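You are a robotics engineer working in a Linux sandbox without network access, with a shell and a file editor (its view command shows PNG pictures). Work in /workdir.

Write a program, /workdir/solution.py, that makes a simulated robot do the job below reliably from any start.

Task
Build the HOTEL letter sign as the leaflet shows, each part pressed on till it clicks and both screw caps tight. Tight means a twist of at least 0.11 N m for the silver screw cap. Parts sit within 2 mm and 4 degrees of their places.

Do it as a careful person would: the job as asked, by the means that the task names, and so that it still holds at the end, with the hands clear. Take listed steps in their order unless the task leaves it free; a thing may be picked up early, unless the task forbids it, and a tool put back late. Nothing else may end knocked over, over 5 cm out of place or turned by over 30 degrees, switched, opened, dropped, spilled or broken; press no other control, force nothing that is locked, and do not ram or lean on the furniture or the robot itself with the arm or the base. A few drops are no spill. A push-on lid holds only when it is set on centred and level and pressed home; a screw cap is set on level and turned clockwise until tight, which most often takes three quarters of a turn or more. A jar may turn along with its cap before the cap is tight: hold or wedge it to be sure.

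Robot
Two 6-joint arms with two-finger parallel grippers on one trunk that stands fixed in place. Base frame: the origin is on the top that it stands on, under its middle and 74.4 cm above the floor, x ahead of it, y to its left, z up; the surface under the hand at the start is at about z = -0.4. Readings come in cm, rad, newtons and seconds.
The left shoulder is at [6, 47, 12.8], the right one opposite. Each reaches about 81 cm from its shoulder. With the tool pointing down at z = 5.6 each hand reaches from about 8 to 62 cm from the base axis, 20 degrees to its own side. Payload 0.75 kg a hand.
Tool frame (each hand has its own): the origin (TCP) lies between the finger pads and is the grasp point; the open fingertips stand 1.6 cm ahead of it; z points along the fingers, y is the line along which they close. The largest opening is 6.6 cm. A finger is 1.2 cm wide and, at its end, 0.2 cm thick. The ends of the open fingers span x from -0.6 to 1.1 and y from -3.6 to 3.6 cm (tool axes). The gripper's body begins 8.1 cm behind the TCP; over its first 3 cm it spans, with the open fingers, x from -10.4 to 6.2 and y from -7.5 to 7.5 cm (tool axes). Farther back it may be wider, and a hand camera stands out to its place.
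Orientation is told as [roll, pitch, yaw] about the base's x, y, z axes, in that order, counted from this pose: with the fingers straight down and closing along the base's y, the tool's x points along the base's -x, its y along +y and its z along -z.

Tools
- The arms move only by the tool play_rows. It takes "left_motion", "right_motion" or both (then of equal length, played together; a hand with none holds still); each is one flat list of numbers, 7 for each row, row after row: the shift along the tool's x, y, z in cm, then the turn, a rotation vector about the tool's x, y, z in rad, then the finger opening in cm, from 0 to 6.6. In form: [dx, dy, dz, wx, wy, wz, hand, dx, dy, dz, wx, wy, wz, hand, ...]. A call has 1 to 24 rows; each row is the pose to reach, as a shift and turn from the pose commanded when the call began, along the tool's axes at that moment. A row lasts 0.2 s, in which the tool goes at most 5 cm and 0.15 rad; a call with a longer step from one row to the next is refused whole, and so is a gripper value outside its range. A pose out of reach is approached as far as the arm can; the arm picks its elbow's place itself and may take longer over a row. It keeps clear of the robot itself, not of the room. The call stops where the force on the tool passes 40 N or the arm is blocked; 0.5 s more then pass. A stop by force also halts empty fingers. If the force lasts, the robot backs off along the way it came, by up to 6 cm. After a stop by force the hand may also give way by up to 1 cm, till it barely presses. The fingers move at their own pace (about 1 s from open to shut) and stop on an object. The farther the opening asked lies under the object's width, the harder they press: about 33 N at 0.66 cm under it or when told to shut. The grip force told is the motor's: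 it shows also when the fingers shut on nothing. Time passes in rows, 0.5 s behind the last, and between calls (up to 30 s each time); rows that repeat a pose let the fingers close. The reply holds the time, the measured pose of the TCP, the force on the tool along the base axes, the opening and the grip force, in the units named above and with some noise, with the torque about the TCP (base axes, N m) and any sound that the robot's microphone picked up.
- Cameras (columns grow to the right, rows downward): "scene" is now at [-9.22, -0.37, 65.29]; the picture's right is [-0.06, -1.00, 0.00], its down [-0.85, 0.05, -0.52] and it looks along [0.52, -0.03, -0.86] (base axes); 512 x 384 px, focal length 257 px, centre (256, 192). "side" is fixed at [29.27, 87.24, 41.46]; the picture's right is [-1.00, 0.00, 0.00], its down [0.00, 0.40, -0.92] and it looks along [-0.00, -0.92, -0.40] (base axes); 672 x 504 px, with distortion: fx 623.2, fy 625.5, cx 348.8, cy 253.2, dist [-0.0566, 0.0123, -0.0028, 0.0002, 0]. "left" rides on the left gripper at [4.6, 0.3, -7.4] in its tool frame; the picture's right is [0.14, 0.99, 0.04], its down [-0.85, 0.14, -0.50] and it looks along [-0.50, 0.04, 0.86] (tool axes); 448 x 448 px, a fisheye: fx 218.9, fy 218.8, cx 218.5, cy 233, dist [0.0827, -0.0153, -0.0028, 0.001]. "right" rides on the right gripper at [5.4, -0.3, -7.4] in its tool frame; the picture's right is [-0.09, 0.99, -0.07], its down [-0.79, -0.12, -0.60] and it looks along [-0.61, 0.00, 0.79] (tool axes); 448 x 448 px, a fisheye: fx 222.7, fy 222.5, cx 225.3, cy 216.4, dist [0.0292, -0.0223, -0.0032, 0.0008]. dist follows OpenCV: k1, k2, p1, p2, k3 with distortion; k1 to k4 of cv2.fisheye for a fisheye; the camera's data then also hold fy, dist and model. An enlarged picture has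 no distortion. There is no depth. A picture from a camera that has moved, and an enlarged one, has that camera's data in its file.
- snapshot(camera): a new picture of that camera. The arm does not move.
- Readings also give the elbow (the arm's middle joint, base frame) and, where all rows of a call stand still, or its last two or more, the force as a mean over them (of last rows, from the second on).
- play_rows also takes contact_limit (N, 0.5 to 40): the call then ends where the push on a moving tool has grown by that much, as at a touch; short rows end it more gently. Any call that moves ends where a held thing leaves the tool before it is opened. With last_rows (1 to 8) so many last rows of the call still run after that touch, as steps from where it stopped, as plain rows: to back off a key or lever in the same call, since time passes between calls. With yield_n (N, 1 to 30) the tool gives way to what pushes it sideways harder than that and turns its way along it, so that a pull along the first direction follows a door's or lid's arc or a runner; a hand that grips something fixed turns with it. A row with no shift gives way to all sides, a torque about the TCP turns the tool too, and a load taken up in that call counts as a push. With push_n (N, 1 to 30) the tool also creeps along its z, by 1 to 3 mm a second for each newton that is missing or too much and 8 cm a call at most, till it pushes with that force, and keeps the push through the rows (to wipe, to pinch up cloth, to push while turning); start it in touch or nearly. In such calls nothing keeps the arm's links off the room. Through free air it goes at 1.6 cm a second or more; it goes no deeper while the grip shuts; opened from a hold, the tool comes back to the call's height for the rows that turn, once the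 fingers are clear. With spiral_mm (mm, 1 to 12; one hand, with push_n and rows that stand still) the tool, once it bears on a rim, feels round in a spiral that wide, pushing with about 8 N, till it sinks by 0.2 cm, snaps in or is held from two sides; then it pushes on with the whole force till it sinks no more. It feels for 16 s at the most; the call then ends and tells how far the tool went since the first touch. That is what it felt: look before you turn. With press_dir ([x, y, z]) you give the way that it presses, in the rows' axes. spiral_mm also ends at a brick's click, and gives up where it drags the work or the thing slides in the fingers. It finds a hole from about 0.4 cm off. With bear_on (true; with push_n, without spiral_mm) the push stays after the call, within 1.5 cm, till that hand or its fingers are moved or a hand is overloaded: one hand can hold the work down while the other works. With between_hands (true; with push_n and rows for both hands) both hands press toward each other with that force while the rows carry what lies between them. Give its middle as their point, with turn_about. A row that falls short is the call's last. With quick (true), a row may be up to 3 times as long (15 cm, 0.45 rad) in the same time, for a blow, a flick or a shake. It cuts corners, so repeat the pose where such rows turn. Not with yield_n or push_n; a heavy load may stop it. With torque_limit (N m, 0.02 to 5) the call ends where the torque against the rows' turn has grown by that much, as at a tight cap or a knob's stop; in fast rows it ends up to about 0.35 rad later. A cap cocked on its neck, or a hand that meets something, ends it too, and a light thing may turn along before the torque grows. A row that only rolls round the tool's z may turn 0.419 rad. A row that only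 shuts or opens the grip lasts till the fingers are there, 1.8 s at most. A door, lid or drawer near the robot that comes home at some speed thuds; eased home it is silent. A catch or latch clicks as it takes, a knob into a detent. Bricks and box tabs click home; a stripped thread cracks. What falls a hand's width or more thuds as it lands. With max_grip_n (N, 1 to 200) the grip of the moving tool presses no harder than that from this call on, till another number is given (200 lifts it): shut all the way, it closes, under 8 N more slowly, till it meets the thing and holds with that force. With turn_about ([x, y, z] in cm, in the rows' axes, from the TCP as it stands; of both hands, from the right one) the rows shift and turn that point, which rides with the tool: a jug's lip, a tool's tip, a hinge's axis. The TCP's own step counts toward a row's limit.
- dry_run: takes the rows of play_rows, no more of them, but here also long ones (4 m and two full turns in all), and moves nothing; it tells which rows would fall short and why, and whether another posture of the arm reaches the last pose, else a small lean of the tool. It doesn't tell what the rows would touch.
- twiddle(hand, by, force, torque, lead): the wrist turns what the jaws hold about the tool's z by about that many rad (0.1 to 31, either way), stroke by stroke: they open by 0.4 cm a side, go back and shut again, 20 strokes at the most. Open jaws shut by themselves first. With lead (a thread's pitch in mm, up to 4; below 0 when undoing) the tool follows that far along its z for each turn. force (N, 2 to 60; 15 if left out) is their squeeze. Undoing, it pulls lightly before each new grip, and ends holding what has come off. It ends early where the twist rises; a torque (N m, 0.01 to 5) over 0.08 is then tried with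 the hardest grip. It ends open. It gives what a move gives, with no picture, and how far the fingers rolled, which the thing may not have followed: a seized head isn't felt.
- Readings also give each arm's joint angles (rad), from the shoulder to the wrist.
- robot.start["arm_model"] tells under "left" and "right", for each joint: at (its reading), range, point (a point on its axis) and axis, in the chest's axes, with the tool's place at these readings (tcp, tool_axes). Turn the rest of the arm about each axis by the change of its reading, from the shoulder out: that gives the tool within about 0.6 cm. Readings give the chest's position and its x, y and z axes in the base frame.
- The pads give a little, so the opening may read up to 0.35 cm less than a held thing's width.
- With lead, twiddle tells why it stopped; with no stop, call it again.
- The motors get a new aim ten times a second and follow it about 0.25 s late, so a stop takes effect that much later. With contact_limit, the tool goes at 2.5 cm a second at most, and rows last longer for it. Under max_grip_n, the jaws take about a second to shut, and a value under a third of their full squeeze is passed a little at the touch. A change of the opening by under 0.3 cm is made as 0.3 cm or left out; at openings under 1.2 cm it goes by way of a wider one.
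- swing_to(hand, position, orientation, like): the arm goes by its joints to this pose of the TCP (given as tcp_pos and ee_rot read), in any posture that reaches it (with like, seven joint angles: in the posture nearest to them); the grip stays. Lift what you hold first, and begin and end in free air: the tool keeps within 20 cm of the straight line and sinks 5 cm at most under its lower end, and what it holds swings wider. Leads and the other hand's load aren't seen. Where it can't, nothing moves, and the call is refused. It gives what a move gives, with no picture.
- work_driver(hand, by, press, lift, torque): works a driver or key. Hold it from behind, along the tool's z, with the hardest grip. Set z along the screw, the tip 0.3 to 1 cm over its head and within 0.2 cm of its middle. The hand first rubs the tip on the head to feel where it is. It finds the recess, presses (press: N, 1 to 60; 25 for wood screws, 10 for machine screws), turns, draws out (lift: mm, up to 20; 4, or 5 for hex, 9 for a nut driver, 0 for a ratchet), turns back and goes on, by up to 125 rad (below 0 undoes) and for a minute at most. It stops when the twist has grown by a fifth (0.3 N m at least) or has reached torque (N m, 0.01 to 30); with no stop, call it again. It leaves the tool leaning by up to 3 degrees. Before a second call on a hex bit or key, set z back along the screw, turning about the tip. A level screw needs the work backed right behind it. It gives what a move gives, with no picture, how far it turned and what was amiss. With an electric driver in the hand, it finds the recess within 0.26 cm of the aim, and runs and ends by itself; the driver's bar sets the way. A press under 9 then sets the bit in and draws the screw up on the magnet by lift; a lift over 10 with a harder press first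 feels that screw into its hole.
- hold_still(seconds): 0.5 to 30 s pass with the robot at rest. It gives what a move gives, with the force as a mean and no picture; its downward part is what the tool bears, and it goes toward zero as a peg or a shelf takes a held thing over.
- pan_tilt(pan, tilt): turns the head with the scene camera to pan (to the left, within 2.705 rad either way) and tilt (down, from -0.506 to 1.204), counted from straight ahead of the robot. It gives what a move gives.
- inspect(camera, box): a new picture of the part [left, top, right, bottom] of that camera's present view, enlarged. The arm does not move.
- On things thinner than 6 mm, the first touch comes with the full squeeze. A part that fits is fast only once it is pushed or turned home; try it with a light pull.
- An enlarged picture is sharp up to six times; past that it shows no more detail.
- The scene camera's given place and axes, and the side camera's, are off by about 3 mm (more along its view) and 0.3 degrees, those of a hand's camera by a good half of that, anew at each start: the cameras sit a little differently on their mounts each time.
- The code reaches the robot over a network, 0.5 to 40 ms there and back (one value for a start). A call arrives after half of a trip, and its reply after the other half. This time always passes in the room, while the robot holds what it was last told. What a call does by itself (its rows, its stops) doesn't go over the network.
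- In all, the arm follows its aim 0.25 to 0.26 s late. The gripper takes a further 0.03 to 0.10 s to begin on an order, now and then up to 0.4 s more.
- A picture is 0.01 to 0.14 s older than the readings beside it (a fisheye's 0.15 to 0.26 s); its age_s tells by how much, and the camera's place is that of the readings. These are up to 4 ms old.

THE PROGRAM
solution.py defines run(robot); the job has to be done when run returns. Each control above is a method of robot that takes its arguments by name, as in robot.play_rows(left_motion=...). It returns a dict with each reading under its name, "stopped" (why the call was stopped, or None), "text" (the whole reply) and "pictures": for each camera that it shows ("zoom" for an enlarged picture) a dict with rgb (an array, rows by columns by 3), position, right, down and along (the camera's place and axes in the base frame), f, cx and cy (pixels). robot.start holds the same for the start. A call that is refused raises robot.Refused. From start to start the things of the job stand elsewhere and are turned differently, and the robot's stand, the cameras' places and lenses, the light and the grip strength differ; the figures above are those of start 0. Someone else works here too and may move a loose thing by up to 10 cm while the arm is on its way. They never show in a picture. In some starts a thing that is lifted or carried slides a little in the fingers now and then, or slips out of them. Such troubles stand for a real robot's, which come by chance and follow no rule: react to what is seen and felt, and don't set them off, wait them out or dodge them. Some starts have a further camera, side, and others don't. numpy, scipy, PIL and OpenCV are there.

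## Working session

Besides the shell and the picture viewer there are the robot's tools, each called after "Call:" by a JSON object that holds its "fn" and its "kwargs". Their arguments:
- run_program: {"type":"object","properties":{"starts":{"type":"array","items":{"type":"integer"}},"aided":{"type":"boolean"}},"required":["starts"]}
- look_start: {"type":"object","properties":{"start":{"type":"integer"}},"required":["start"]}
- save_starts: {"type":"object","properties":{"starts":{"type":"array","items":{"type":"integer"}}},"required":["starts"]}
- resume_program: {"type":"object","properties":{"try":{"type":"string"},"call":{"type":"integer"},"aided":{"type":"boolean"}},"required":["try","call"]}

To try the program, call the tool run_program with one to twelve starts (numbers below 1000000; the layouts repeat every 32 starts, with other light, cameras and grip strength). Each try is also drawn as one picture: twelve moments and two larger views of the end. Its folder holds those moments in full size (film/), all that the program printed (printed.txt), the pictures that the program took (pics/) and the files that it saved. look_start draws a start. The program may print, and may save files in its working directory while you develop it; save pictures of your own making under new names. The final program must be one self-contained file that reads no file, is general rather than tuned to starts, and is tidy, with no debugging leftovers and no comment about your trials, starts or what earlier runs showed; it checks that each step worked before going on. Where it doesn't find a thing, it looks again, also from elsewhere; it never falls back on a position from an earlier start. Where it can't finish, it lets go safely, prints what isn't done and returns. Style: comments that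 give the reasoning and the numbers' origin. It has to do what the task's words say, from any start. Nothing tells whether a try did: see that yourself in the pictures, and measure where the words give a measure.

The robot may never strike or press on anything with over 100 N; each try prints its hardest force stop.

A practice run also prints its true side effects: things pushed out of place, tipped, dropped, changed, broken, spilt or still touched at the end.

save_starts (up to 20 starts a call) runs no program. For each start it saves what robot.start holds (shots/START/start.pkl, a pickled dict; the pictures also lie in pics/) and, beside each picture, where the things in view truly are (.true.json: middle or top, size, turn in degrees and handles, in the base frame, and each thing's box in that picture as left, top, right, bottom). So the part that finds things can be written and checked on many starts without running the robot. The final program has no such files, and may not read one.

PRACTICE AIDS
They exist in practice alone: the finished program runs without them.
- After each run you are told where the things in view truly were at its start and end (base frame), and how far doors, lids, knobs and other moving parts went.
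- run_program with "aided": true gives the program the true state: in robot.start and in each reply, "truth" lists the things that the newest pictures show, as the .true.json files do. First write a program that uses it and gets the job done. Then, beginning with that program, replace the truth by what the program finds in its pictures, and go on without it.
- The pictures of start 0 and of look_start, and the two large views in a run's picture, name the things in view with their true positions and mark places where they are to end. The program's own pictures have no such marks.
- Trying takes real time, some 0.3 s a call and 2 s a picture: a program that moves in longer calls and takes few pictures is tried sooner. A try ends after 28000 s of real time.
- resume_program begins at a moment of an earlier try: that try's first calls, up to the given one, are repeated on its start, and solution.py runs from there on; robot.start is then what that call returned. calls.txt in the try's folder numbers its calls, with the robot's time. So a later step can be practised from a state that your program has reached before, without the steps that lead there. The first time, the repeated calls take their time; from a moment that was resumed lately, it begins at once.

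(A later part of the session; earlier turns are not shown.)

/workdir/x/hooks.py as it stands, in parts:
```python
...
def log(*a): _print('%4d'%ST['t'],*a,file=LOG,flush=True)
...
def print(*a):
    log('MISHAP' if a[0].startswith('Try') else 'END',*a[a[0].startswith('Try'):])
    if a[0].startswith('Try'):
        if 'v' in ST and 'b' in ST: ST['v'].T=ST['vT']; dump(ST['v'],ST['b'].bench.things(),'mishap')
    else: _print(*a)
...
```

```bash
cd /workdir && cat x/hooks.py; cat seg lg crop
```

```text
import time, pickle, traceback
np.set_printoptions(precision=2,suppress=True,linewidth=200)
LOG=open('log.txt','w'); ST=dict(t=0,n=0,w=time.time(),fits=[],tw=[])
def log(*a): _print('%4d'%ST['t'],*a,file=LOG,flush=True)
_print=print
def print(*a):
    log('MISHAP' if a[0].startswith('Try') else 'END',*a[a[0].startswith('Try'):])
    if a[0].startswith('Try'):
        if 'v' in ST and 'b' in ST: ST['v'].T=ST['vT']; dump(ST['v'],ST['b'].bench.things(),'mishap')
    else: _print(*a)
def dump(view,bodies,name):
    k=2 if view.rgb.shape[0]<500 else 1
    im=cv2.resize(view.rgb*(.7+.3*view.usable[...,None]),None,fx=k,fy=k,interpolation=cv2.INTER_CUBIC).clip(0,255).astype('u1')
    for u in (view.project(visible_edges(view,bodies,spacing=5)[0])+.5)*k-.5:
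        if 0<=u[0]<im.shape[1]-1 and 0<=u[1]<im.shape[0]-1: im[int(u[1]):int(u[1])+2,int(u[0]):int(u[0])+2]=(255,0,0)
    cv2.imwrite('%03d%s.jpg'%(ST['n'],name),im[...,::-1],[1,85])
def keep(s,view,name):
    v=dict(vars(view)); v['rgb']=np.uint8(v['rgb']); [v.pop(k,0) for k in('field','fit')]
    pickle.dump((v,s.plate.T,s.scale,s.grey,np.packbits(np.uint8(s.cluttered)),[[(p.kind,p.letter,p.T) for p in L] for L in(s.loose,s.seated)]),open(name+'.pkl','wb'))
def hook(cls,name,before=None,after=None):
    f=getattr(cls,name)
    def g(self,*a,**k):
        c=before(self,*a,**k) if before else None
        try: r=f(self,*a,**k)
        except Mishap:
            if name in('stands_out','check_hold','take','hand_over'): after(self,None,c,*a,**k)
            raise
        if after: after(self,r,c,*a,**k)
        return r
    setattr(cls,name,g)
_fb=fit_body
def fit_body(*a):
    f=_fb(*a); ST['fits'].append(f); return f
FIT=lambda:'/'.join('%.2f'%f.score for f in ST['fits'][-2:])
def _note(s,r,c,reply):
    ST['t']=reply['t']
    if reply.get('heard') or reply['stopped']: log('   HEARD' ,reply.get('heard'),reply['stopped'],s.force)
    ST['tw'].append(s.torque[2])
hook(Arm,'note',after=_note)
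hook(Fitter,'__init__',lambda s,*a:ST.update(b=s))
def _look(s,v,c,*a): ST['n']+=1; ST['v']=v; ST['vT']=v.T; ST['fits']=[]; ST['l']='#%d look %.2f/%d %s'%(ST['n'],v.fit.score,v.fit.count,v.surprise[:3])
hook(Arm,'look',after=_look)
def _again(s,r,c,view,part):
    if view.fisheye is not None:
        log('  ',ST['l'],'part %.2f'%r[1],gap(part.T,r[0].T),r[0].tops if part.kind=='module' else ''); dump(view,s.things(part)+[r[0],s.mat],'sight')
        keep(s,view,'%03d'%ST['n'])
hook(Bench,'find_again',after=_again)
def _hold(s,r,c):
    log('  ',ST['l'],'hold',FIT(),gap(c,s.arm.hold),'w %.2f'%s.arm.width); v=ST['v']; v.T=s.arm.calibration.poses(s.arm.q)[1]; dump(v,s.bench.things(),'hold')
hook(Fitter,'check_hold',lambda s:s.arm.hold,_hold)
LEAN=lambda T:int(round(180-np.degrees(tilt_of(T))))
hook(Fitter,'take',lambda s,m:log('MOVE',m.part.kind,m.part.letter,m.arm.name,m.part.T[:3,3],'->',m.target[:3,3],'seat' if m.last else 'stage','lean',LEAN(m.part.T@m.grasp),LEAN(m.target@m.grasp),'w %.2f cost %.1f wall %d'%(m.width,m.cost,time.time()-ST['w'])),
     lambda s,r,c,m:log('  ',ST['l'],'took',r,FIT(),'w %.2f'%m.arm.width,'miss',gap(m.part.T@m.grasp,m.arm.T)[:3]))
hook(Fitter,'insert',lambda s,seat:ST.update(seat=seat))
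def OFF():
    b=ST.get('b'); return gap(np.eye(4),inv(ST['seat'])@b.arm.T@b.arm.hold) if 'seat' in ST and b.arm and b.arm.held and norm((b.arm.held.T-ST['seat'])[:3,3])<4 else ''
hook(Arm,'lower',lambda s,d,f:OFF(),lambda s,r,c,d,f:log('   lower',c,OFF(),s.force))
hook(Arm,'push',None,lambda s,r,c,f,a:log('   push %d'%norm(np.array(f))[-1],OFF(),apply(s.T,TIP),s.force))
hook(Arm,'release',lambda s,r=0:r==1.5 and log('   TWIST',np.array(ST['tw'][-12:]),'w %.2f'%s.width))
hook(Fitter,'seen_in_seat',None,lambda s,r,c,p:(log('  ',ST['l'],'STANDS',FIT(),gap(np.eye(4),inv(p.T)@ST['fits'][-1].T)),dump(ST['v'],s.bench.things(),'seated')))
hook(Fitter,'calibrate',None,lambda s,r,c,a:log('calibrated',s.arm.name,ST['l']))
def _search(s,r,c,view,keys):
    if len(keys)==len(KIT): ST['n']+=1; log('#%d SURVEY missing'%ST['n'],s.missing(),'scale %.3f'%s.scale,s.plate.T[:3,3]); dump(view,s.things(),'survey'); keep(s,view,'%03ds'%ST['n'])
hook(Bench,'search',None,_search)
hook(Fitter,'hand_over',None,lambda s,r,c,p,m:(log('  ',ST['l'],'HANDED',FIT(),'w %.2f'%m.arm.width,m.arm.held and gap(inv(m.grasp),m.arm.hold)),dump(ST['v'],s.bench.things(),'hand')))
def peek(b,point,half=12,cam='scene'):
    v=View(b.robot.start['pictures'][cam]); v.T=b.camera if cam=='scene' else v.T
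    u=v.project(np.array(point)); r=half*v.f[0]/norm(point-v.T[:3,3])
    im=b.robot.inspect(camera=cam,box=[float(x) for x in (u[0]-r,u[1]-.75*r,u[0]+r,u[1]+.75*r)])['pictures']['zoom']['rgb']
    ST['n']+=1; cv2.imwrite('%03dpeek.jpg'%ST['n'],np.uint8(im)[...,::-1]); log('   #%d peek'%ST['n'])
SET=open('settle.txt','w')
hook(Arm,'settle',lambda s,T,*a,**k:ST.update(goal=s.calibration.angles(T),att=0,desc=int('give_up' in k)),lambda s,r,c,*a,**k:(ST.pop('goal'),r>.35 and log('   settle off %.2f'%r)))
def _play(s,r,c,*a,**k):
    if 'goal' in ST: _print(ST['t'],int(s.name=='left'),ST['desc'],ST['att'],*ST['goal'],*(s.aim-s.aim_for(ST['goal'])),*(s.q-ST['goal']),file=SET,flush=True); ST['att']+=1
hook(Arm,'play',None,_play)
_run=run
def run(robot):
    try: _run(robot)
    except Exception: log(traceback.format_exc()); _print('CRASH')
#!/bin/bash
# seg RUN t0 t1 [regex]
/workdir/lg $1 "${4:-.}" | awk -v a=$2 -v b=$3 '$1>=a && $1<=b' | cut -c1-${W:-135}
#!/bin/bash
# lg RUN_PATTERN [grep pattern]: compact log
cat /workdir/runs/$1/log.txt | grep -E "${2:-.}" | sed -E 's/([0-9])\.([] ])/\1\2/g; s/ +/ /g; s/([[ -])0\./\1./g; s/\[ /[/g; s/ \]/]/g; s/,//g'
#!/usr/bin/env python3
# crop RUN n n n ... : montage of the middles of dumped hand views
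import sys,glob,cv2,numpy as np
sys.path.insert(0,'/workdir'); from mont import mont
ims=[]
for a in sys.argv[1:]:
    if '_' in a: d=a; continue
    f=glob.glob('/workdir/runs/%s/%03d*.jpg'%(d,int(a)))[0]; im=cv2.imread(f)[...,::-1]
    im=np.ascontiguousarray(im[170:630,220:680]); cv2.putText(im,f.split('/')[-1][:-4],(3,16),0,.6,(0,255,0),2); ims.append(im)
mont(ims,'/workdir/v/a.png',3 if len(ims)<7 else 4,1 if len(ims)<7 else .75)
```

```bash
cd /workdir && ./lg 025_start51 'SURVEY' | head -3; ./seg 025_start51 1120 1500 'MOVE|MISHAP|SURVEY|part|STANDS|TWIST|HEARD|END' | head -70
```

```text
 6 #1 SURVEY missing [] scale .996 [25.54 -1.77 1.5]
1196 #124 SURVEY missing [] scale .996 [25.43 -1.66 1.48]
1310 #135 SURVEY missing [] scale .996 [25.44 -1.67 1.46]
1123 TWIST [.09 .09 .06 .07 .07 .05 .08 .05 .05 .06 .1 .06] w 2.01
1134 #122 look .97/309 [0 -.03 0] STANDS .86 [-.06 .03 -.03 0 -.01 0]
1153 TWIST [.06 .08 .1 .13 .06 .06 .06 .05 .06 .09 .07 .12] w 2.06
1164 #123 look .97/302 [.01 -.02 0] STANDS .88 [-.05 .02 -.1 -.01 -.02 -0]
1186 HEARD None stopped in row 4 (left hand): the held thing left the tool; the commanded pose is now the measured one [-.5 -.3 .7]
1186 MISHAP stopped in row 4 (left hand): the held thing left the tool; the commanded pose is now the measured one
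1196 #124 SURVEY missing [] scale .996 [25.43 -1.66 1.48]
1207 #125 look .97/305 [-.04 .09 -.02] STANDS .89 [-.03 -.01 -.09 -.01 -.03 0]
1214 TWIST [-.06 -.04 .01 -.08 -.04 .07 -.02 -.08 -.01 .09 .23 .37] w 2.06
1216 #126 look .96/377 [.01 -.09 -.09] STANDS .94 [.03 .01 -.15 -.01 -.02 -0]
1216 MOVE cap left [21.1 38.84 .25] -> [13.73 -3.93 .3] stage lean 10 10 w 2.19 cost 2.8 wall 1646
1221 #127 look .95/123 [-.02 -.04 .16] part .69 [-.19 .01 -0 0 -0 0] 
1242 MOVE cap right [13.69 -3.88 .3] -> [22.26 -23.58 2.23] seat lean 0 0 w 2.19 cost .1 wall 1674
1253 #130 look .77/938 [.02 .04 .01] part .63 [-.15 .12 -.06 0 -0 0] 
1289 TWIST [-.03 .04 -.03 0 .02 -.03 .02 .01 .01 .04 .06 .02] w 2.02
1300 #134 look .86/377 [.1 0 -.1] STANDS .53 [-.21 -.15 .09 .02 -.01 -0]
1300 MISHAP the part isn't in its seat
1310 #135 SURVEY missing [] scale .996 [25.44 -1.67 1.46]
1323 #136 look .86/369 [-.01 -.02 -0] STANDS .55 [-.21 -.15 .1 .02 -.01 0]
1346 TWIST [.01 .08 .05 .06 .09 .06 .02 .06 .02 .06 0 .04] w 1.95
1357 #137 look .86/366 [.04 .01 -0] STANDS .21 [.02 .01 -.06 -0 0 0]
1357 MISHAP the part isn't in its seat
1367 #138 SURVEY missing [] scale .996 [25.45 -1.68 1.45]
1367 MISHAP the part has to come out again
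1367 #139 SURVEY missing [] scale .996 [25.46 -1.68 1.44]
1367 MISHAP there is no way to grasp the cap
1367 #140 SURVEY missing [] scale .996 [25.46 -1.68 1.44]
1367 MISHAP there is no way to grasp the cap
1367 #141 SURVEY missing [] scale .996 [25.46 -1.68 1.43]
1367 MOVE cap right [22.6 -11.61 2.91] -> [22.85 -31.92 1.15] stage lean 20 20 w 2.19 cost 3.6 wall 1898
1401 #142 look .83/1295 [-.04 .06 -.08] part .65 [0 -.35 -.08 .17 .16 -.02] 
1401 MOVE cap right [22.6 -11.96 2.84] -> [22.85 -31.92 1.15] stage lean 14 20 w 2.19 cost 3.6 wall 1910
1403 #143 look .87/1267 [.14 -.01 -.06] part .69 [.05 .03 -.07 .32 .03 -.05] 
1403 MOVE cap right [22.65 -11.93 2.76] -> [44.01 -26.99 1.15] stage lean 38 40 w 2.19 cost 5.5 wall 1914
1411 #144 look .82/1042 [-.09 .13 -.19] part .70 [-.08 -.12 -.64 -.5 -.18 -0] 
1411 MISHAP there is no way to grasp the cap
1419 #145 SURVEY missing [] scale .996 [25.47 -1.68 1.43]
1419 MISHAP there is no way to grasp the cap
1419 #146 SURVEY missing [('cap' '')] scale .996 [25.47 -1.68 1.42]
1419 #147 SURVEY missing [('cap' '')] scale .996 [25.47 -1.68 1.42]
1450 #149 SURVEY missing [('cap' '')] scale .996 [25.47 -1.68 1.42]
1457 #151 SURVEY missing [] scale .996 [25.47 -1.68 1.42]
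1457 MISHAP there is no way to grasp the cap
1471 #152 SURVEY missing [('cap' '')] scale .996 [25.47 -1.68 1.42]
1471 #153 SURVEY missing [('cap' '')] scale .996 [25.47 -1.68 1.42]
1492 #155 SURVEY missing [] scale .996 [25.47 -1.68 1.42]
1492 MISHAP there is no way to grasp the cap
```

```bash
cd /workdir && ./seg 025_start51 1216 1360 . | head -50; ./crop 025_start51 130 132 133 134 136 137
```

```text
1216 #126 look .96/377 [.01 -.09 -.09] STANDS .94 [.03 .01 -.15 -.01 -.02 -0]
1216 MOVE cap left [21.1 38.84 .25] -> [13.73 -3.93 .3] stage lean 10 10 w 2.19 cost 2.8 wall 1646
1221 #127 look .95/123 [-.02 -.04 .16] part .69 [-.19 .01 -0 0 -0 0] 
1230 #128 look .92/105 [-.01 -.03 .08] took True .80 w 2.02 miss [.01 -.05 .04]
1235 #129 look .93/471 [0 .1 .05] hold .76/0.82 [-0 -.01 0 0 .03 0] w 2.02
1240 lower [-.8 4.7 5.4]
1242 MOVE cap right [13.69 -3.88 .3] -> [22.26 -23.58 2.23] seat lean 0 0 w 2.19 cost .1 wall 1674
1253 #130 look .77/938 [.02 .04 .01] part .63 [-.15 .12 -.06 0 -0 0] 
1260 #131 look .85/680 [.1 -.01 .11] took True .54 w 2.02 miss [-.04 -.19 -.06]
1263 #132 look .80/303 [-.04 -.05 -.01] hold .82/0.96 [-.08 -.02 .2 -.01 .04 0] w 2.02
1268 #133 look .78/368 [-.01 .03 -.11] hold .93 [-.01 -.01 -0 -0 -0 0] w 2.02
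1277 lower [-.09 -.06 1.04 0 0 0] [-.24 -.01 .62 .01 .02 -0] [-2 -3.7 9.2]
1281 push 0 [-.09 0 .52 .01 .02 -.01] [22.01 -24 2.78] [.2 2.4 1.7]
1289 TWIST [-.03 .04 -.03 0 .02 -.03 .02 .01 .01 .04 .06 .02] w 2.02
1300 #134 look .86/377 [.1 0 -.1] STANDS .53 [-.21 -.15 .09 .02 -.01 -0]
1300 MISHAP the part isn't in its seat
1310 #135 SURVEY missing [] scale .996 [25.44 -1.67 1.46]
1323 #136 look .86/369 [-.01 -.02 -0] STANDS .55 [-.21 -.15 .1 .02 -.01 0]
1346 TWIST [.01 .08 .05 .06 .09 .06 .02 .06 .02 .06 0 .04] w 1.95
1357 #137 look .86/366 [.04 .01 -0] STANDS .21 [.02 .01 -.06 -0 0 0]
1357 MISHAP the part isn't in its seat
```

View /workdir/v/a.png

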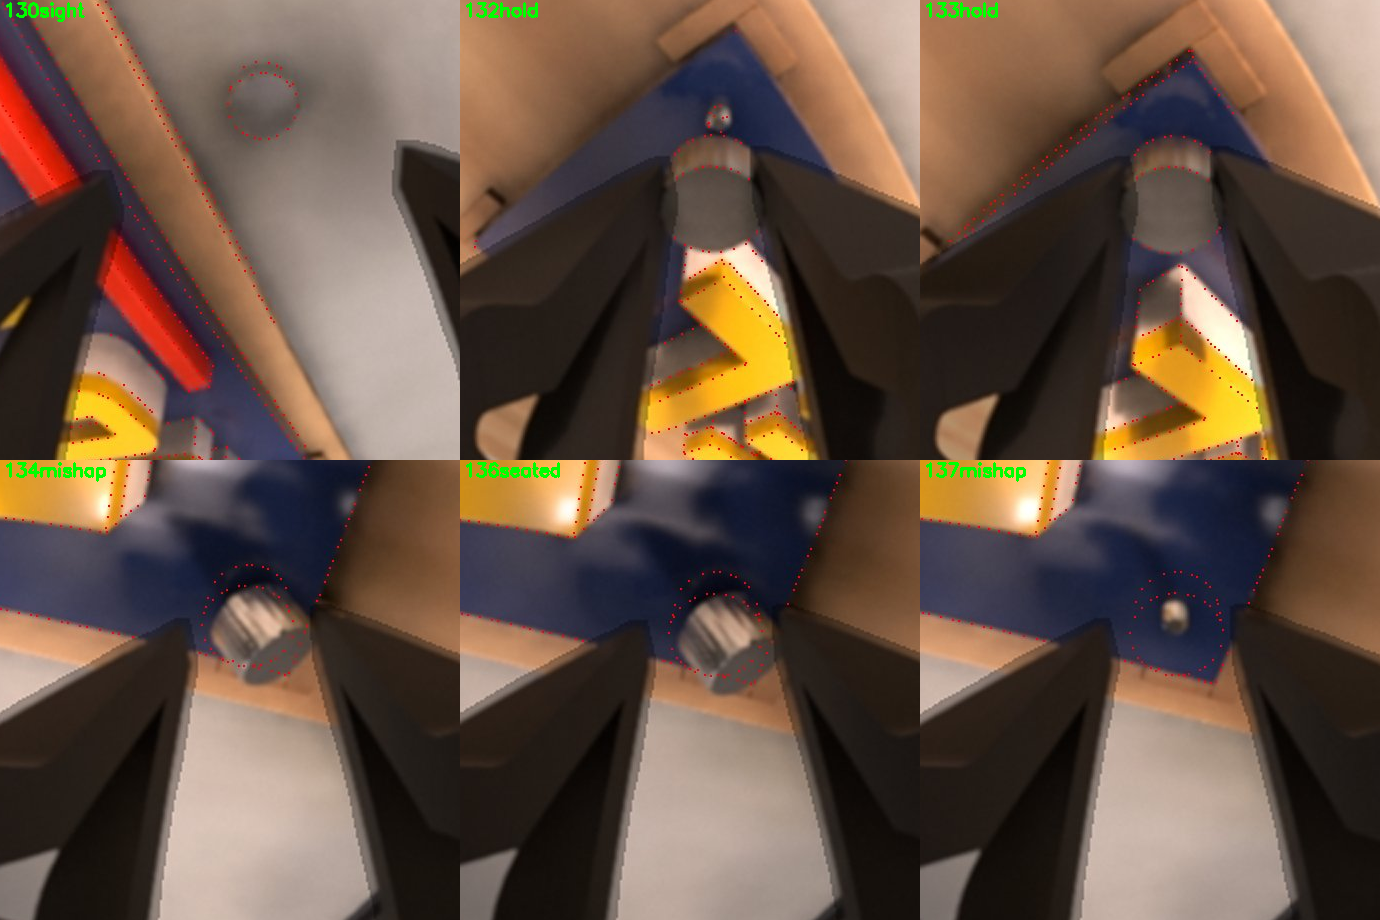

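```bash
cd /workdir && python3 -c "
import cv2
im=cv2.imread('runs/025_start51/146survey.jpg'); print(im.shape)
cv2.imwrite('v/a.png',cv2.resize(im,None,fx=.7,fy=.7,interpolation=cv2.INTER_AREA))"
```

```text
(832, 1902, 3)
```

View /workdir/v/a.png

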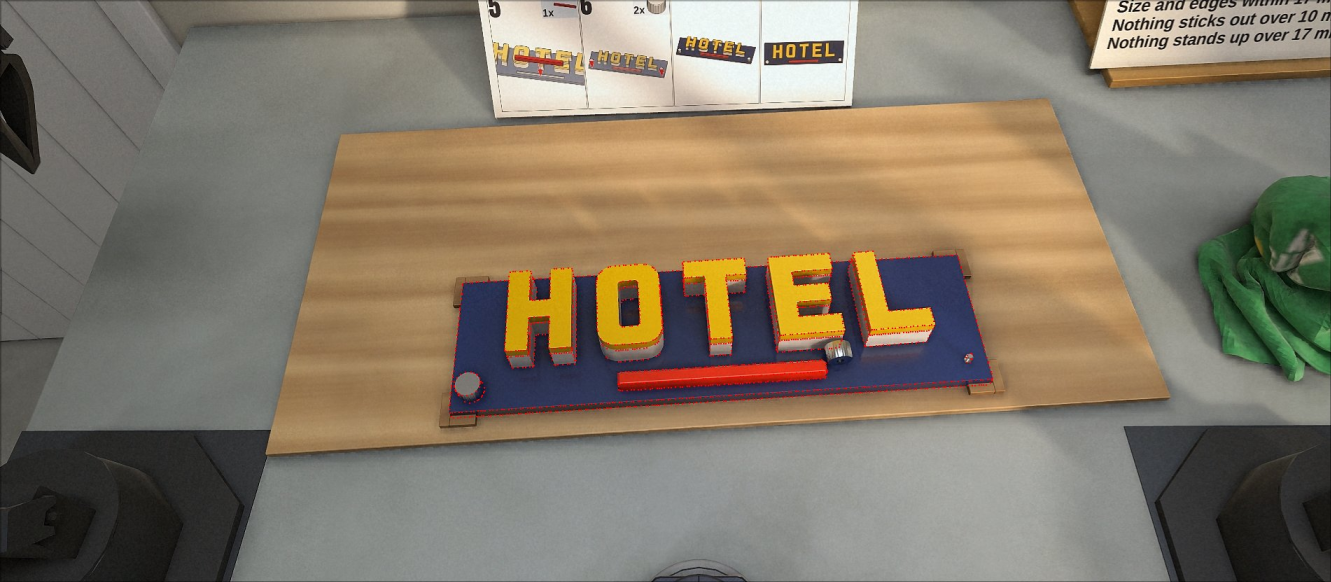

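```bash
cd /workdir && cat > t25.py <<'E'
import glob,re,numpy as np
for f in sorted(glob.glob('runs/02[0-9]_*/log.txt')):
    L=open(f).read().split('\n'); on=False; out=[]
    for l in L:
        if 'MOVE' in l:
            on='MOVE cap' in l and 'seat' in l
            if on: out.append('|'+l.split()[3][0])
        if not on: continue
        v=[np.array(x.split(),float) for x in re.findall(r'\[([-0-9. e]+)\]',l)]
        if ' hold ' in l and abs(v[1][2])>.03: out.append('slid%.2f'%v[1][2])
        if 'lower' in l and len(v)==3: out.append('L%.2f(%.2f)'%(v[1][2],np.hypot(*v[1][:2])))
        if 'push' in l and len(v)==3: out.append('S%.2f(%.2f)'%(v[0][2],np.hypot(*v[0][:2])))
        if 'STANDS' in l: out.append('%.2f@%s'%(v[1][2],l.split('STANDS')[1].split()[0]))
        if 'MISHAP' in l: out.append('M')
    print(f[5:16],' '.join(out).replace('0.','.')[:260])
E
python3 t25.py; grep -n "stud\|cap_" src/b_shapes.py | head
```

```text
020_start32 |l L.68(.09) S.32(.02) .14@.68 .10@.80 -.01@.83 -.04@.93 -.14@.92 .02@.77 |r slid.28 L.59(.12) S.27(.06) .05@.93 .00@.84 .12@.84 .00@.89 -.05@.84 -.00@.97
020_start33 
020_start35 |l slid.23 L.59(.08) S.25(.06) .21@.84 .03@.90 .01@.93 -.04@.91 -.06@.90 -.09@.87 |r slid.25 L.53(.12) S-.08(.12) -.00@.90 .05@.88 .13@.90 .06@.92 -.03@.98
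020_start56 
021_start33 |l slid.23 L.58(.09) S.12(.16) .11@.82 .04@.88 -.00@.90 -.07@.91 -.14@.92 |r L.29(.07) S.28(.10) .27@.84 -.03@.85 .00@.80 -.19@.93 -.05@.82
021_start36 |r slid.30 L.64(.08) S.17(.05) .21@.81 .00@.84 -.02@.92 -.01@.88 -.08@.95 |l slid.29 L.51(.11) S.53(.33) L.47(.07) S.00(.11) .15@.91 .13@.91 .00@.91 -.07@.89 -.14@.90
021_start40 
021_start56 
022_start34 |l L.59(.15) S.09(.12) .16@.74 .05@.81 .04@.82 -.03@.87 -.05@.82 |r |r L.55(.09) S.05(.10) .06@.82 .06@.85 .08@.88 .12@.86 .04@.92 .13@.78
022_start37 |l L.83(.20) S.21(.09) .09@.90 -.02@.91 -.06@.98 -.12@.88 |r slid.24 L.58(.13) S.07(.04) .07@.93 .04@.94 .01@.85 .00@.94 -.05@.95
022_start38 
022_start39 |l L.43(.16) S.06(.08) .19@.85 .14@.86 .06@.87 -.04@.91 -.02@.94 -.09@.90 |r L.74(.12) S.19(.03) .13@.89 .12@.80 .05@.83 -.01@.90 -.16@.84
022_start40 |l L.71(.22) S.41(.10) .05@.91 .03@.86 -.05@.92 -.09@.95 -.12@.95 |l slid.29 L.55(.14) S-.12(.10) -.04@.88 .09@.77 -.01@.93 M -.17@.91 -.11@.89
022_start41 |l slid.27 L.51(.16) S.24(.14) .20@.79 .08@.89 .03@.93 -.01@.88 -.11@.93 -.18@.90 |r L.50(.05) S.39(.07) .08@.84 .10@.80 .10@.89 .07@.85 -.11@.90
022_start42 |l L.56(.06) S.12(.03) .06@.87 .01@.91 -.05@.89 -.08@.96 -.17@.96 |r L.26(.04) S.22(.09) .17@.85 .12@.87 -.03@.93 -.04@.92 -.15@.94
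022_start56 |r L.67(.07) S.18(.04) .00@.84 .11@.79 -.05@.80 .11@.87 -.04@.87 -.03@.93 |l slid.24 L.48(.07) S.11(.11) .12@.73 .10@.89 -.01@.87 -.08@.89 -.10@.91 -.10@.91
024_start38 |l slid.25 L.54(.16) S.18(.12) .12@.86 .07@.93 .01@.91 -.06@.93 -.18@.93 |r slid.30 L.65(.16) S.37(.06) .06@.75 .12@.76 .04@.82 .07@.79 -.05@.75
024_start43 |l L.74(.09) S.16(.04) .08@.89 .01@.92 -.05@.93 -.09@.94 -.08@.93 |r L.62(.05) S.27(.03) .09@.75 .16@.82 .09@.89 -.05@.90 -.11@.90 -.03@.83
024_start44 |l slid.37 L.45(.19) S.29(.15) .10@.79 .10@.80 -.01@.88 -.06@.88 -.14@.89 -.11@.91 |r M |r |r
024_start45 |r |r |r L.23(.04) S.19(.05) .15@.77 .20@.78 .14@.81 .01@.83 -.07@.86 |l L.31(.02) S.25(.17) .10@.85 .02@.85 -.05@.95 -.12@.91 M -.11@.91 M -.07@.95 -.14@.97
024_start46 |l slid.26 L.57(.07) S.35(.06) -.02@.52 .13@.83 .10@.81 .01@.89 -.03@.89 -.08@.95 -.20@.94 |r slid.24 L.59(.21) S.41(.13) .10@.83 .02@.91 .11@.82 .11@.83 -.04@.88 -.18@.76
024_start47 |l slid.32 L.47(.06) S-.10(.19) -.05@.91 .01@.84 M -.01@.86 -.02@.85 -.08@.91 -.13@.95 |r slid.25 L.62(.01) S.04(.04) .09@.89 .09@.85 -.09@.94 -.03@.87 -.16@.96
024_start48 |l L.15(.04) S.12(.08) .05@.84 .04@.87 -.06@.89 -.09@.87 -.24@.93 |r L.27(.02) S.21(.10) .13@.82 .09@.85 -.01@.87 -.05@.88 .05@.84
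024_start49 |l L.74(.04) S.02(.09) .06@.90 -.03@.92 -.10@.95 -.11@.95 -.16@.92 |r slid.27 L.57(.02) S.15(.04) .07@.85 -.01@.94 -.05@.84 -.17@.97 -.02@.85
024_start50 |l L.66(.09) S.18(.00) .03@.81 -.00@.89 -.03@.93 -.09@.93 -.15@.95 |r L.80(.06) S.15(.12) .16@.81 -.02@.90 -.08@.93 -.03@.88 -.03@.84
024_start51 
024_start52 |l slid.28 L.55(.09) S.27(.11) .10@.91 .03@.91 -.03@.94 -.06@.98 -.15@.91 -.18@.90 |r slid.29 L.58(.09) S.21(.09) .15@.88 .04@.87 .08@.80 .01@.83 -.02@.92 -.04@.92
024_start53 
025_start44 |l slid-.21 L.46(.15) S.42(.37) L.42(.10) S.28(.57) L.30(.18) S.29(.54) L.36(.19) S.36(.50) M L-1.21(8.94) |l slid.23 L.51(.12) S.19(.16) .15@.78 .13@.80 .04@.83 -.09@.92 -.08@.91 -.10@.96 |r slid.30 L.55(.08) S.20(.06) .13@.83 .23@.84 .18@.84 .02@.86 .07@.83 
025_start51 |l slid.23 L.18(.07) S.05(.16) .13@.84 .02@.83 -.03@.86 -.10@.88 M -.09@.89 -.15@.94 |r slid.20 L.62(.24) S.52(.09) .09@.53 M .10@.55 -.06@.21 M M M M |r M M M
025_start53 |l L.60(.19) S-.04(.04) .09@.85 .04@.86 -.04@.90 -.12@.92 -.13@.97 |r L.23(.03) S.20(.09) .04@.81 .04@.83 -.04@.85 -.03@.87
025_start54 
025_start55 |l L.67(.08) S.12(.01) .05@.89 .01@.90 -.03@.91 -.08@.94 M M
025_start57 |l L.64(.10) S.21(.11) .11@.84 .04@.84 .01@.84 -.03@.85 -.16@.94 |r L.30(.05) S.08(.04) .05@.82 .18@.80 -.09@.87 -.08@.87
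025_start58 |l L.63(.09) S.05(.06) .05@.86 -.00@.90 -.03@.87 -.14@.94 -.23@.95 |r slid.21 L.71(.24) S.34(.11) .09@.77 .15@.80 .12@.83 -.11@.88 -.10@.88
025_start59 |l slid.30 L.45(.07) S-.02(.04) .05@.86 .03@.90 -.05@.91 -.05@.94 -.25@.94 |r L.64(.20) S.17(.11) .06@.80 .05@.90 .07@.86 .08@.84 -.06@.98
025_start60 |l L.37(.21) S.24(.49) L.28(.24) S.28(.54) L.31(.25) S.31(.48) L.35(.19) S.34(.47) M L-2.37(12.50) |l slid.34 L.46(.13) S.11(.21) .13@.88 .05@.91 -.02@.93 -.08@.97 -.18@.95 |r slid.23 L.61(.13) S.11(.07) .04@.97 .04@.86 .05@.87 -.10@.93 -.06@.84
025_start61 |l slid-.25 L.59(.12) S.16(.12) .11@.90 -.00@.82 -.06@.90 -.10@.94 M -.07@.96 -.12@.92 |r L.64(.10) S.11(.06) .19@.87 -.01@.86 -.03@.86 -.03@.84 -.02@.91
025_start62 |l L.72(.06) S.17(.13) .10@.77 -.03@.86 -.07@.93 -.12@.90 |r L.24(.06) S.17(.09) .16@.80 .10@.79 .11@.81 -.06@.91
025_start63 |l L.21(.05) S.09(.10) .03@.89 -.05@.81 -.02@.90 -.04@.88 -.10@.91 |r L.72(.04) S.12(.05) .17@.94 .05@.89 -.00@.95 -.04@.92 -.09@.98
13:    stud_x=21.75, stud_y=-4.6, stud_r=0.27, stud_z=0.86,
22:    cap_r=1.1, cap_z=1.5,
182:def cap_shape():
183:    shape, r, z = Shape(0.12), SIZE["cap_r"], SIZE["cap_z"] / 2
216:        x, y, r = side * s["stud_x"], s["stud_y"], s["stud_r"]
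217:        shape.wall(circle(x, y, r, 12), 0, s["stud_z"])
218:        shape.box(x - r * 0.7, x + r * 0.7, y - r * 0.7, y + r * 0.7, 0, s["stud_z"])
234:    shapes = {("plate", ""): plate_shape(), ("mat", ""): mat_shape(), ("cap", ""): cap_shape(),
```

```bash
cd /workdir && ./lg 025_start55 'SURVEY' | head -2; ./seg 025_start55 1190 1300 'MOVE|MISHAP|SURVEY|part|STANDS|HEARD|END' | head -30; ./lg 025_start54 'MOVE (block|face) T|SURVEY' | head; 
```

```text
 5 #1 SURVEY missing [] scale .976 [25.09 -.03 1.5]
 382 #42 SURVEY missing [] scale .976 [25.09 -.03 1.5]
1198 #129 look .97/401 [-.02 0 0] STANDS .91 [-.06 .02 -.03 0 -0 0]
1221 #130 look .96/350 [-.11 .05 -.16] STANDS .94 [-.03 -.05 -.08 0 -.01 0]
1221 MISHAP there is no way to grasp the cap
1231 #131 SURVEY missing [] scale .976 [25.06 -.02 1.5]
1231 MISHAP there is no way to grasp the cap
1231 #132 SURVEY missing [] scale .976 [25.06 -.02 1.49]
1231 MOVE cap right [61.4 -25.08 .28] -> [34.25 -1.72 1.16] stage lean 40 40 w 2.15 cost 5.4 wall 1551
1242 #133 look .57/83 [-.12 0 .06] part .45 [.22 .39 .25 -.44 .05 -.01] 
1242 MISHAP there is no way to grasp the cap
1250 #134 SURVEY missing [] scale .976 [25.07 -.02 1.49]
1250 MOVE cap right [61.4 -25.07 .28] -> [34.25 -1.72 1.16] stage lean 40 40 w 2.15 cost 5.4 wall 1617
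1261 #135 look .56/81 [-.02 0 -.02] part .48 [-.43 .11 .19 -.64 -.61 -.02] 
1261 MISHAP there is no way to grasp the cap
1269 #136 SURVEY missing [] scale .976 [25.07 -.02 1.49]
1269 MISHAP there is no way to grasp the cap
1269 #137 SURVEY missing [('cap' '')] scale .976 [25.07 -.02 1.49]
1269 #138 SURVEY missing [('cap' '')] scale .976 [25.07 -.02 1.49]
1299 #140 SURVEY missing [('cap' '')] scale .976 [25.07 -.02 1.49]
 5 #1 SURVEY missing [] scale .943 [29.24 1.1 1.5]
 558 MOVE block T left [43.15 15.27 1.52] -> [30.55 1.17 2.54] seat lean 0 0 w 1.79 cost .8 wall 757
 621 #67 SURVEY missing [('block' 'L')] scale .943 [29.26 1.16 1.5]
 621 MOVE block T right [30.56 1.24 2.54] -> [30.57 1.22 2.54] seat lean 0 0 w 1.79 cost .2 wall 856
 833 #91 SURVEY missing [('block' 'L')] scale .943 [29.25 1.17 1.52]
 850 #93 SURVEY missing [('block' 'L')] scale .943 [29.25 1.17 1.52]
 857 #95 SURVEY missing [] scale .943 [29.25 1.17 1.52]
 923 MOVE face T right [46.84 -41.22 .15] -> [30.53 1.2 4.06] seat lean 0 0 w 1.79 cost .2 wall 1217
 970 #108 SURVEY missing [] scale .943 [29.24 1.17 1.53]
 985 #110 SURVEY missing [] scale .943 [29.24 1.17 1.54]
```

```bash
cd /workdir && python3 -c "
import cv2,numpy as np
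a=cv2.imread('runs/025_start54/001survey.jpg'); b=cv2.imread('runs/025_start55/131survey.jpg')
r=lambda im:cv2.resize(im,(1400,int(1400*im.shape[0]/im.shape[1])),interpolation=cv2.INTER_AREA)
cv2.imwrite('v/a.png',np.vstack([r(a)[:480],r(b)[:480]]))"; ./lg 025_start54 'MOVE (block|face)|MISHAP' | cut -c1-110 | head -24; ./seg 025_start54 558 660
```

```text
 483 MOVE block O left [43.21 8.75 1.52] -> [30.2 8.51 2.54] seat lean 0 0 w 5.28 cost .2 wall 646
 558 MOVE block T left [43.15 15.27 1.52] -> [30.55 1.17 2.54] seat lean 0 0 w 1.79 cost .8 wall 757
 613 MISHAP the part has to come out again
 621 MOVE block T right [30.56 1.24 2.54] -> [30.57 1.22 2.54] seat lean 0 0 w 1.79 cost .2 wall 856
 696 MOVE block H left [42.99 .69 1.52] -> [29.87 15.91 2.54] seat lean 10 10 w 5.28 cost 2.0 wall 945
 750 MOVE block E left [42.57 25.57 1.52] -> [15.14 1.55 .7] stage lean 0 0 w 4.71 cost 3.0 wall 1012
 774 MOVE block E right [15.23 1.76 .7] -> [30.93 -6.12 2.54] seat lean 0 0 w 4.71 cost .3 wall 1035
 857 MOVE block L right [30.39 2.68 2.03] -> [31.28 -13.45 2.55] seat lean 7 0 w 1.79 cost 3.0 wall 1144
 875 MOVE block L right [30.47 2.93 2.48] -> [31.28 -13.45 2.55] seat lean 1 0 w 1.79 cost 2.1 wall 1158
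 923 MOVE face T right [46.84 -41.22 .15] -> [30.53 1.2 4.06] seat lean 0 0 w 1.79 cost .2 wall 1217
 961 MISHAP the part isn't in its seat
 977 MISHAP the part isn't in its seat
 985 MISHAP the part has to come out again
 985 MOVE face E right [42.39 -14.2 .95] -> [30.9 -6.11 4.07] seat lean 0 0 w 4.71 cost .4 wall 1294
1036 MOVE face L right [42.76 -6.28 .95] -> [31.26 -13.47 4.07] seat lean 0 0 w 1.79 cost 1.6 wall 1358
1076 MOVE face T right [30.24 .47 3.41] -> [30.53 1.19 4.07] seat lean 18 0 w 1.79 cost 3.3 wall 1412
1081 MOVE face O right [47.32 -22.78 .95] -> [15.14 1.55 .13] stage lean 0 0 w 5.28 cost 2.7 wall 1419
1109 MOVE face O left [14.98 1.57 .13] -> [30.19 8.58 4.07] seat lean 0 0 w 5.28 cost .1 wall 1445
1154 MOVE face T right [30.53 .44 2.88] -> [30.53 1.19 4.07] seat lean 18 0 w 1.60 cost 4.2 wall 1490
1192 MISHAP the part isn't in its seat
1207 MISHAP the part isn't in its seat
1215 MISHAP the part has to come out again
1215 MOVE face T left [29.3 -.73 3.39] -> [30.53 1.2 4.07] seat lean 19 0 w 1.60 cost 3.6 wall 1557
1225 MOVE face H right [24.08 -33.76 .95] -> [15.14 1.55 .13] stage lean 0 0 w 5.28 cost 2.7 wall 1563
 558 #59 look .91/603 [.01 -.03 -.01] STANDS .97 [-.01 -.03 .02 -.01 -0 0]
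 558 MOVE block T left [43.15 15.27 1.52] -> [30.55 1.17 2.54] seat lean 0 0 w 1.79 cost .8 wall 757
 561 #60 look .87/631 [.01 .01 .08] part .59 [-0 .01 -.03 .02 0 0] 
 572 #61 look .78/389 [-.03 -.03 -.02] took True .72 w 1.68 miss [-.05 .04 -0]
 575 #62 look .93/745 [.05 .01 -0] hold .95 [.02 .02 0 .02 .01 0] w 1.68
 578 #63 look .91/595 [-.01 -.01 -.05] hold .96 [-0 -.01 -.02 .01 -0 0] w 1.68
 585 lower [.04 -.01 .85 0 0 -0] [-.03 -.06 .22 -0 .01 -0] [-1.5 2.9 1.3]
 588 #64 look .90/836 [.02 .01 -.01] STANDS .91 [-.03 -.06 .05 -0 -.01 -.01]
 593 lower [-2.9 4.4 8.1]
 594 push 18 [30.56 1.28 3.61] [1.4 -5.1 18.3]
 596 push 24 [30.57 1.29 3.6] [.7 -2.8 23.8]
 597 push 29 [30.57 1.29 3.6] [1.9 -6 33.8]
 598 push 0 [30.38 1.46 3.63] [-.5 3 .1]
 600 #65 look .92/759 [0 -.02 -.03] STANDS .93 [-.04 -.07 .08 .01 -.01 -.01]
 605 lower [-1 1.5 6.5]
 606 push 18 [30.64 1.34 3.58] [.7 -4.2 17.2]
 608 push 24 [30.65 1.34 3.57] [1.1 -3.7 25.1]
 609 push 29 [30.65 1.34 3.57] [0 -4 30.2]
 610 push 33 [30.65 1.34 3.56] [-.1 -3.1 34.7]
 612 push 0 [30.49 1.5 3.67] [-1.3 3.2 -1]
 613 #66 look .92/750 [-.01 0 -.02] STANDS .90 [-.05 -.04 .08 .01 -0 -.01]
 613 MISHAP the part has to come out again
 621 #67 SURVEY missing [('block' 'L')] scale .943 [29.26 1.16 1.5]
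 621 MOVE block T right [30.56 1.24 2.54] -> [30.57 1.22 2.54] seat lean 0 0 w 1.79 cost .2 wall 856
 642 #68 look .90/1124 [.07 .06 .09] part .75 [-.08 .08 -.15 .09 .01 0] 
 650 #69 look .86/974 [-.05 .03 -.06] took True .74 w 1.68 miss [.01 -.05 -.07]
 651 #70 look .94/819 [.04 0 .01] hold .95 [-.03 0 -.14 .02 -0 0] w 1.68
 656 #71 look .91/660 [-.01 -.05 -.1] hold .93 [-0 -.01 -.01 0 0 0] w 1.68
```

View /workdir/v/a.png

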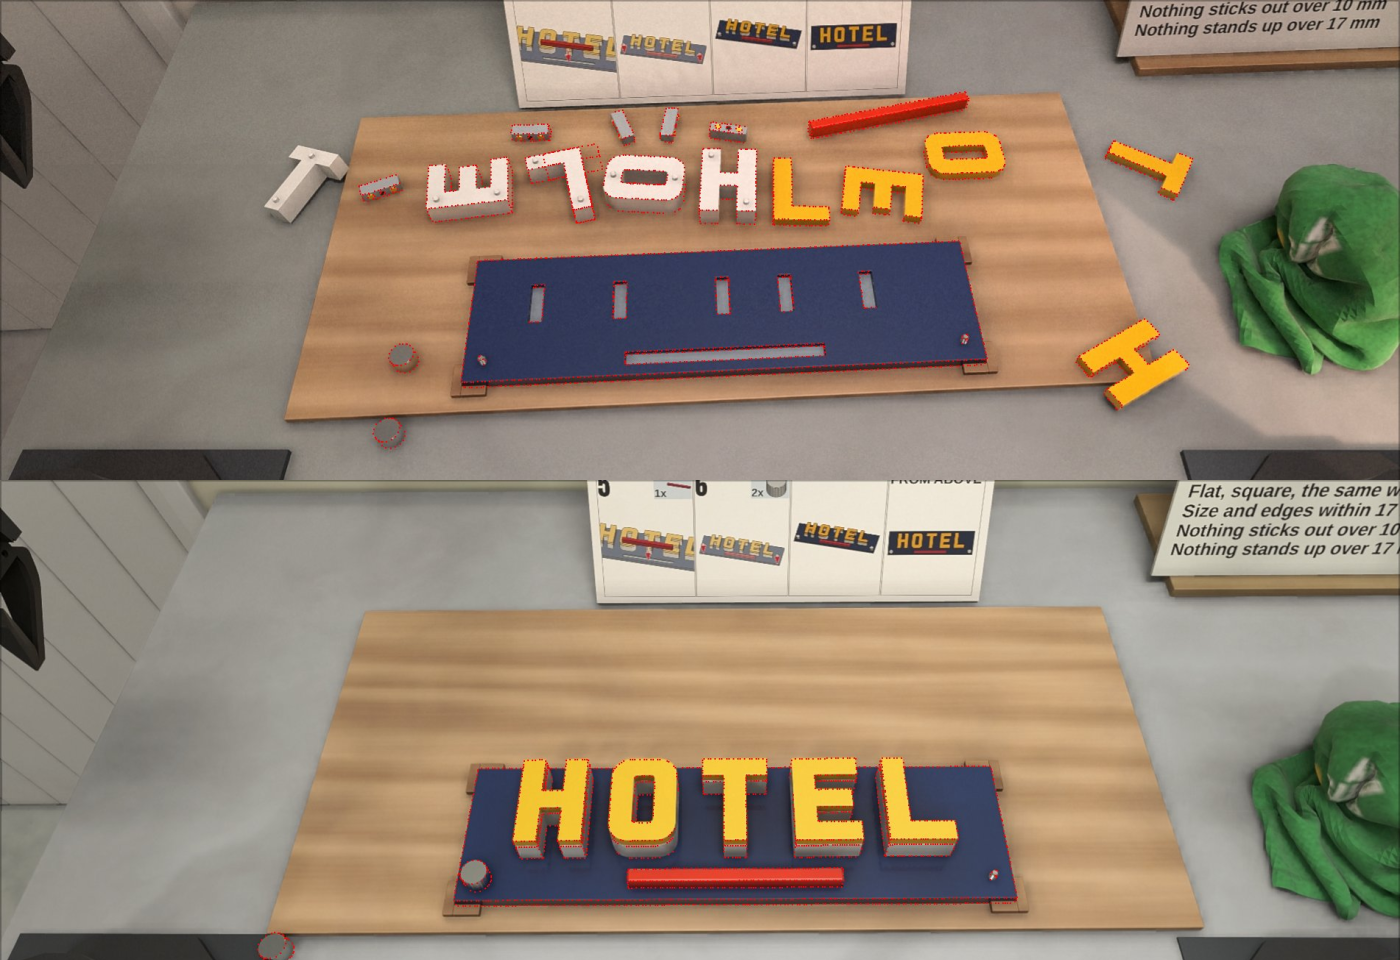

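```bash
cd /workdir && ./seg 025_start60 1040 1136 'MOVE|#|lower|push' | cut -c1-125 | tail -19; ./seg 025_start44 1000 1086 '#' | cut -c1-20 | tail -6
```

```text
1057 push 18 [23.48 4.79 2.82] [1.3 2.6 17.8]
1058 push 24 [23.51 4.82 2.72] [.3 3.6 24.7]
1059 push 0 [23.43 4.81 2.75] [1.4 3.4 -.3]
1060 MOVE cap left [19.85 35.7 1.1] -> [21.21 25.96 2.23] seat lean 0 0 w 2.15 cost .1 wall 1371
1069 #118 look .93/503 [-.02 .03 -.06] part .92 [0 -.11 -.48 .02 .04 -.01] 
1076 #119 look .91/267 [.04 .01 .06] took True .84 w 2.01 miss [-.02 -.01 -.13]
1078 #120 look .90/510 [-0 .08 -.05] hold .95 [-.04 .01 -.01 -0 -0 -0] w 2.01
1081 #121 look .89/498 [.05 .03 -.06] hold .97 [.01 .01 -.01 -0 .01 -0] w 2.01
1088 lower [-.04 -.04 .92 -0 0 0] [-.14 .16 .37 .01 .02 0] [-.9 2.2 11]
1092 push 0 [-.46 .16 .24 .02 .04 -0] [20.77 26.41 2.22] [-1.6 2.1 9.9]
1095 #122 look .90/494 [0 .01 -0] hold .87 [-.01 .02 -.01 .01 -.1 0] w 1.94
1102 lower [-.01 .02 .98 -0 .01 0] [-.14 .2 .28 .02 .02 0] [-.6 2.2 8.4]
1106 push 0 [-.54 .03 .28 .01 .04 0] [20.62 26.34 2.27] [-3.3 1.8 12.1]
1109 #123 look .95/452 [.01 .03 .01] hold .87 [.01 -.01 -.01 -0 -.02 -0] w 1.94
1118 lower [.03 .04 1.03 -0 0 -.01] [-.14 .21 .31 .02 .02 -0] [-.7 1.6 8.1]
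1122 push 0 [-.48 -.01 .31 .01 .04 -0] [20.68 26.28 2.29] [-3.3 1.4 13.9]
1125 #124 look .96/451 [.01 .05 .03] hold .88 [-0 -0 -.01 -0 0 -0] w 1.90
1130 lower [.02 .02 .96 -0 0 0] [-.14 .13 .35 .01 .02 0] [-2.1 2.9 10.6]
1134 push 0 [-.46 .09 .34 .02 .04 0] [20.73 26.37 2.32] [-3.4 3.2 13.4]
1033 #116 look .87/2
1036 #117 look .85/4
1039 #118 look .86/5
1051 #119 look .86/5
1063 #120 look .86/5
1075 #121 look .91/4
```

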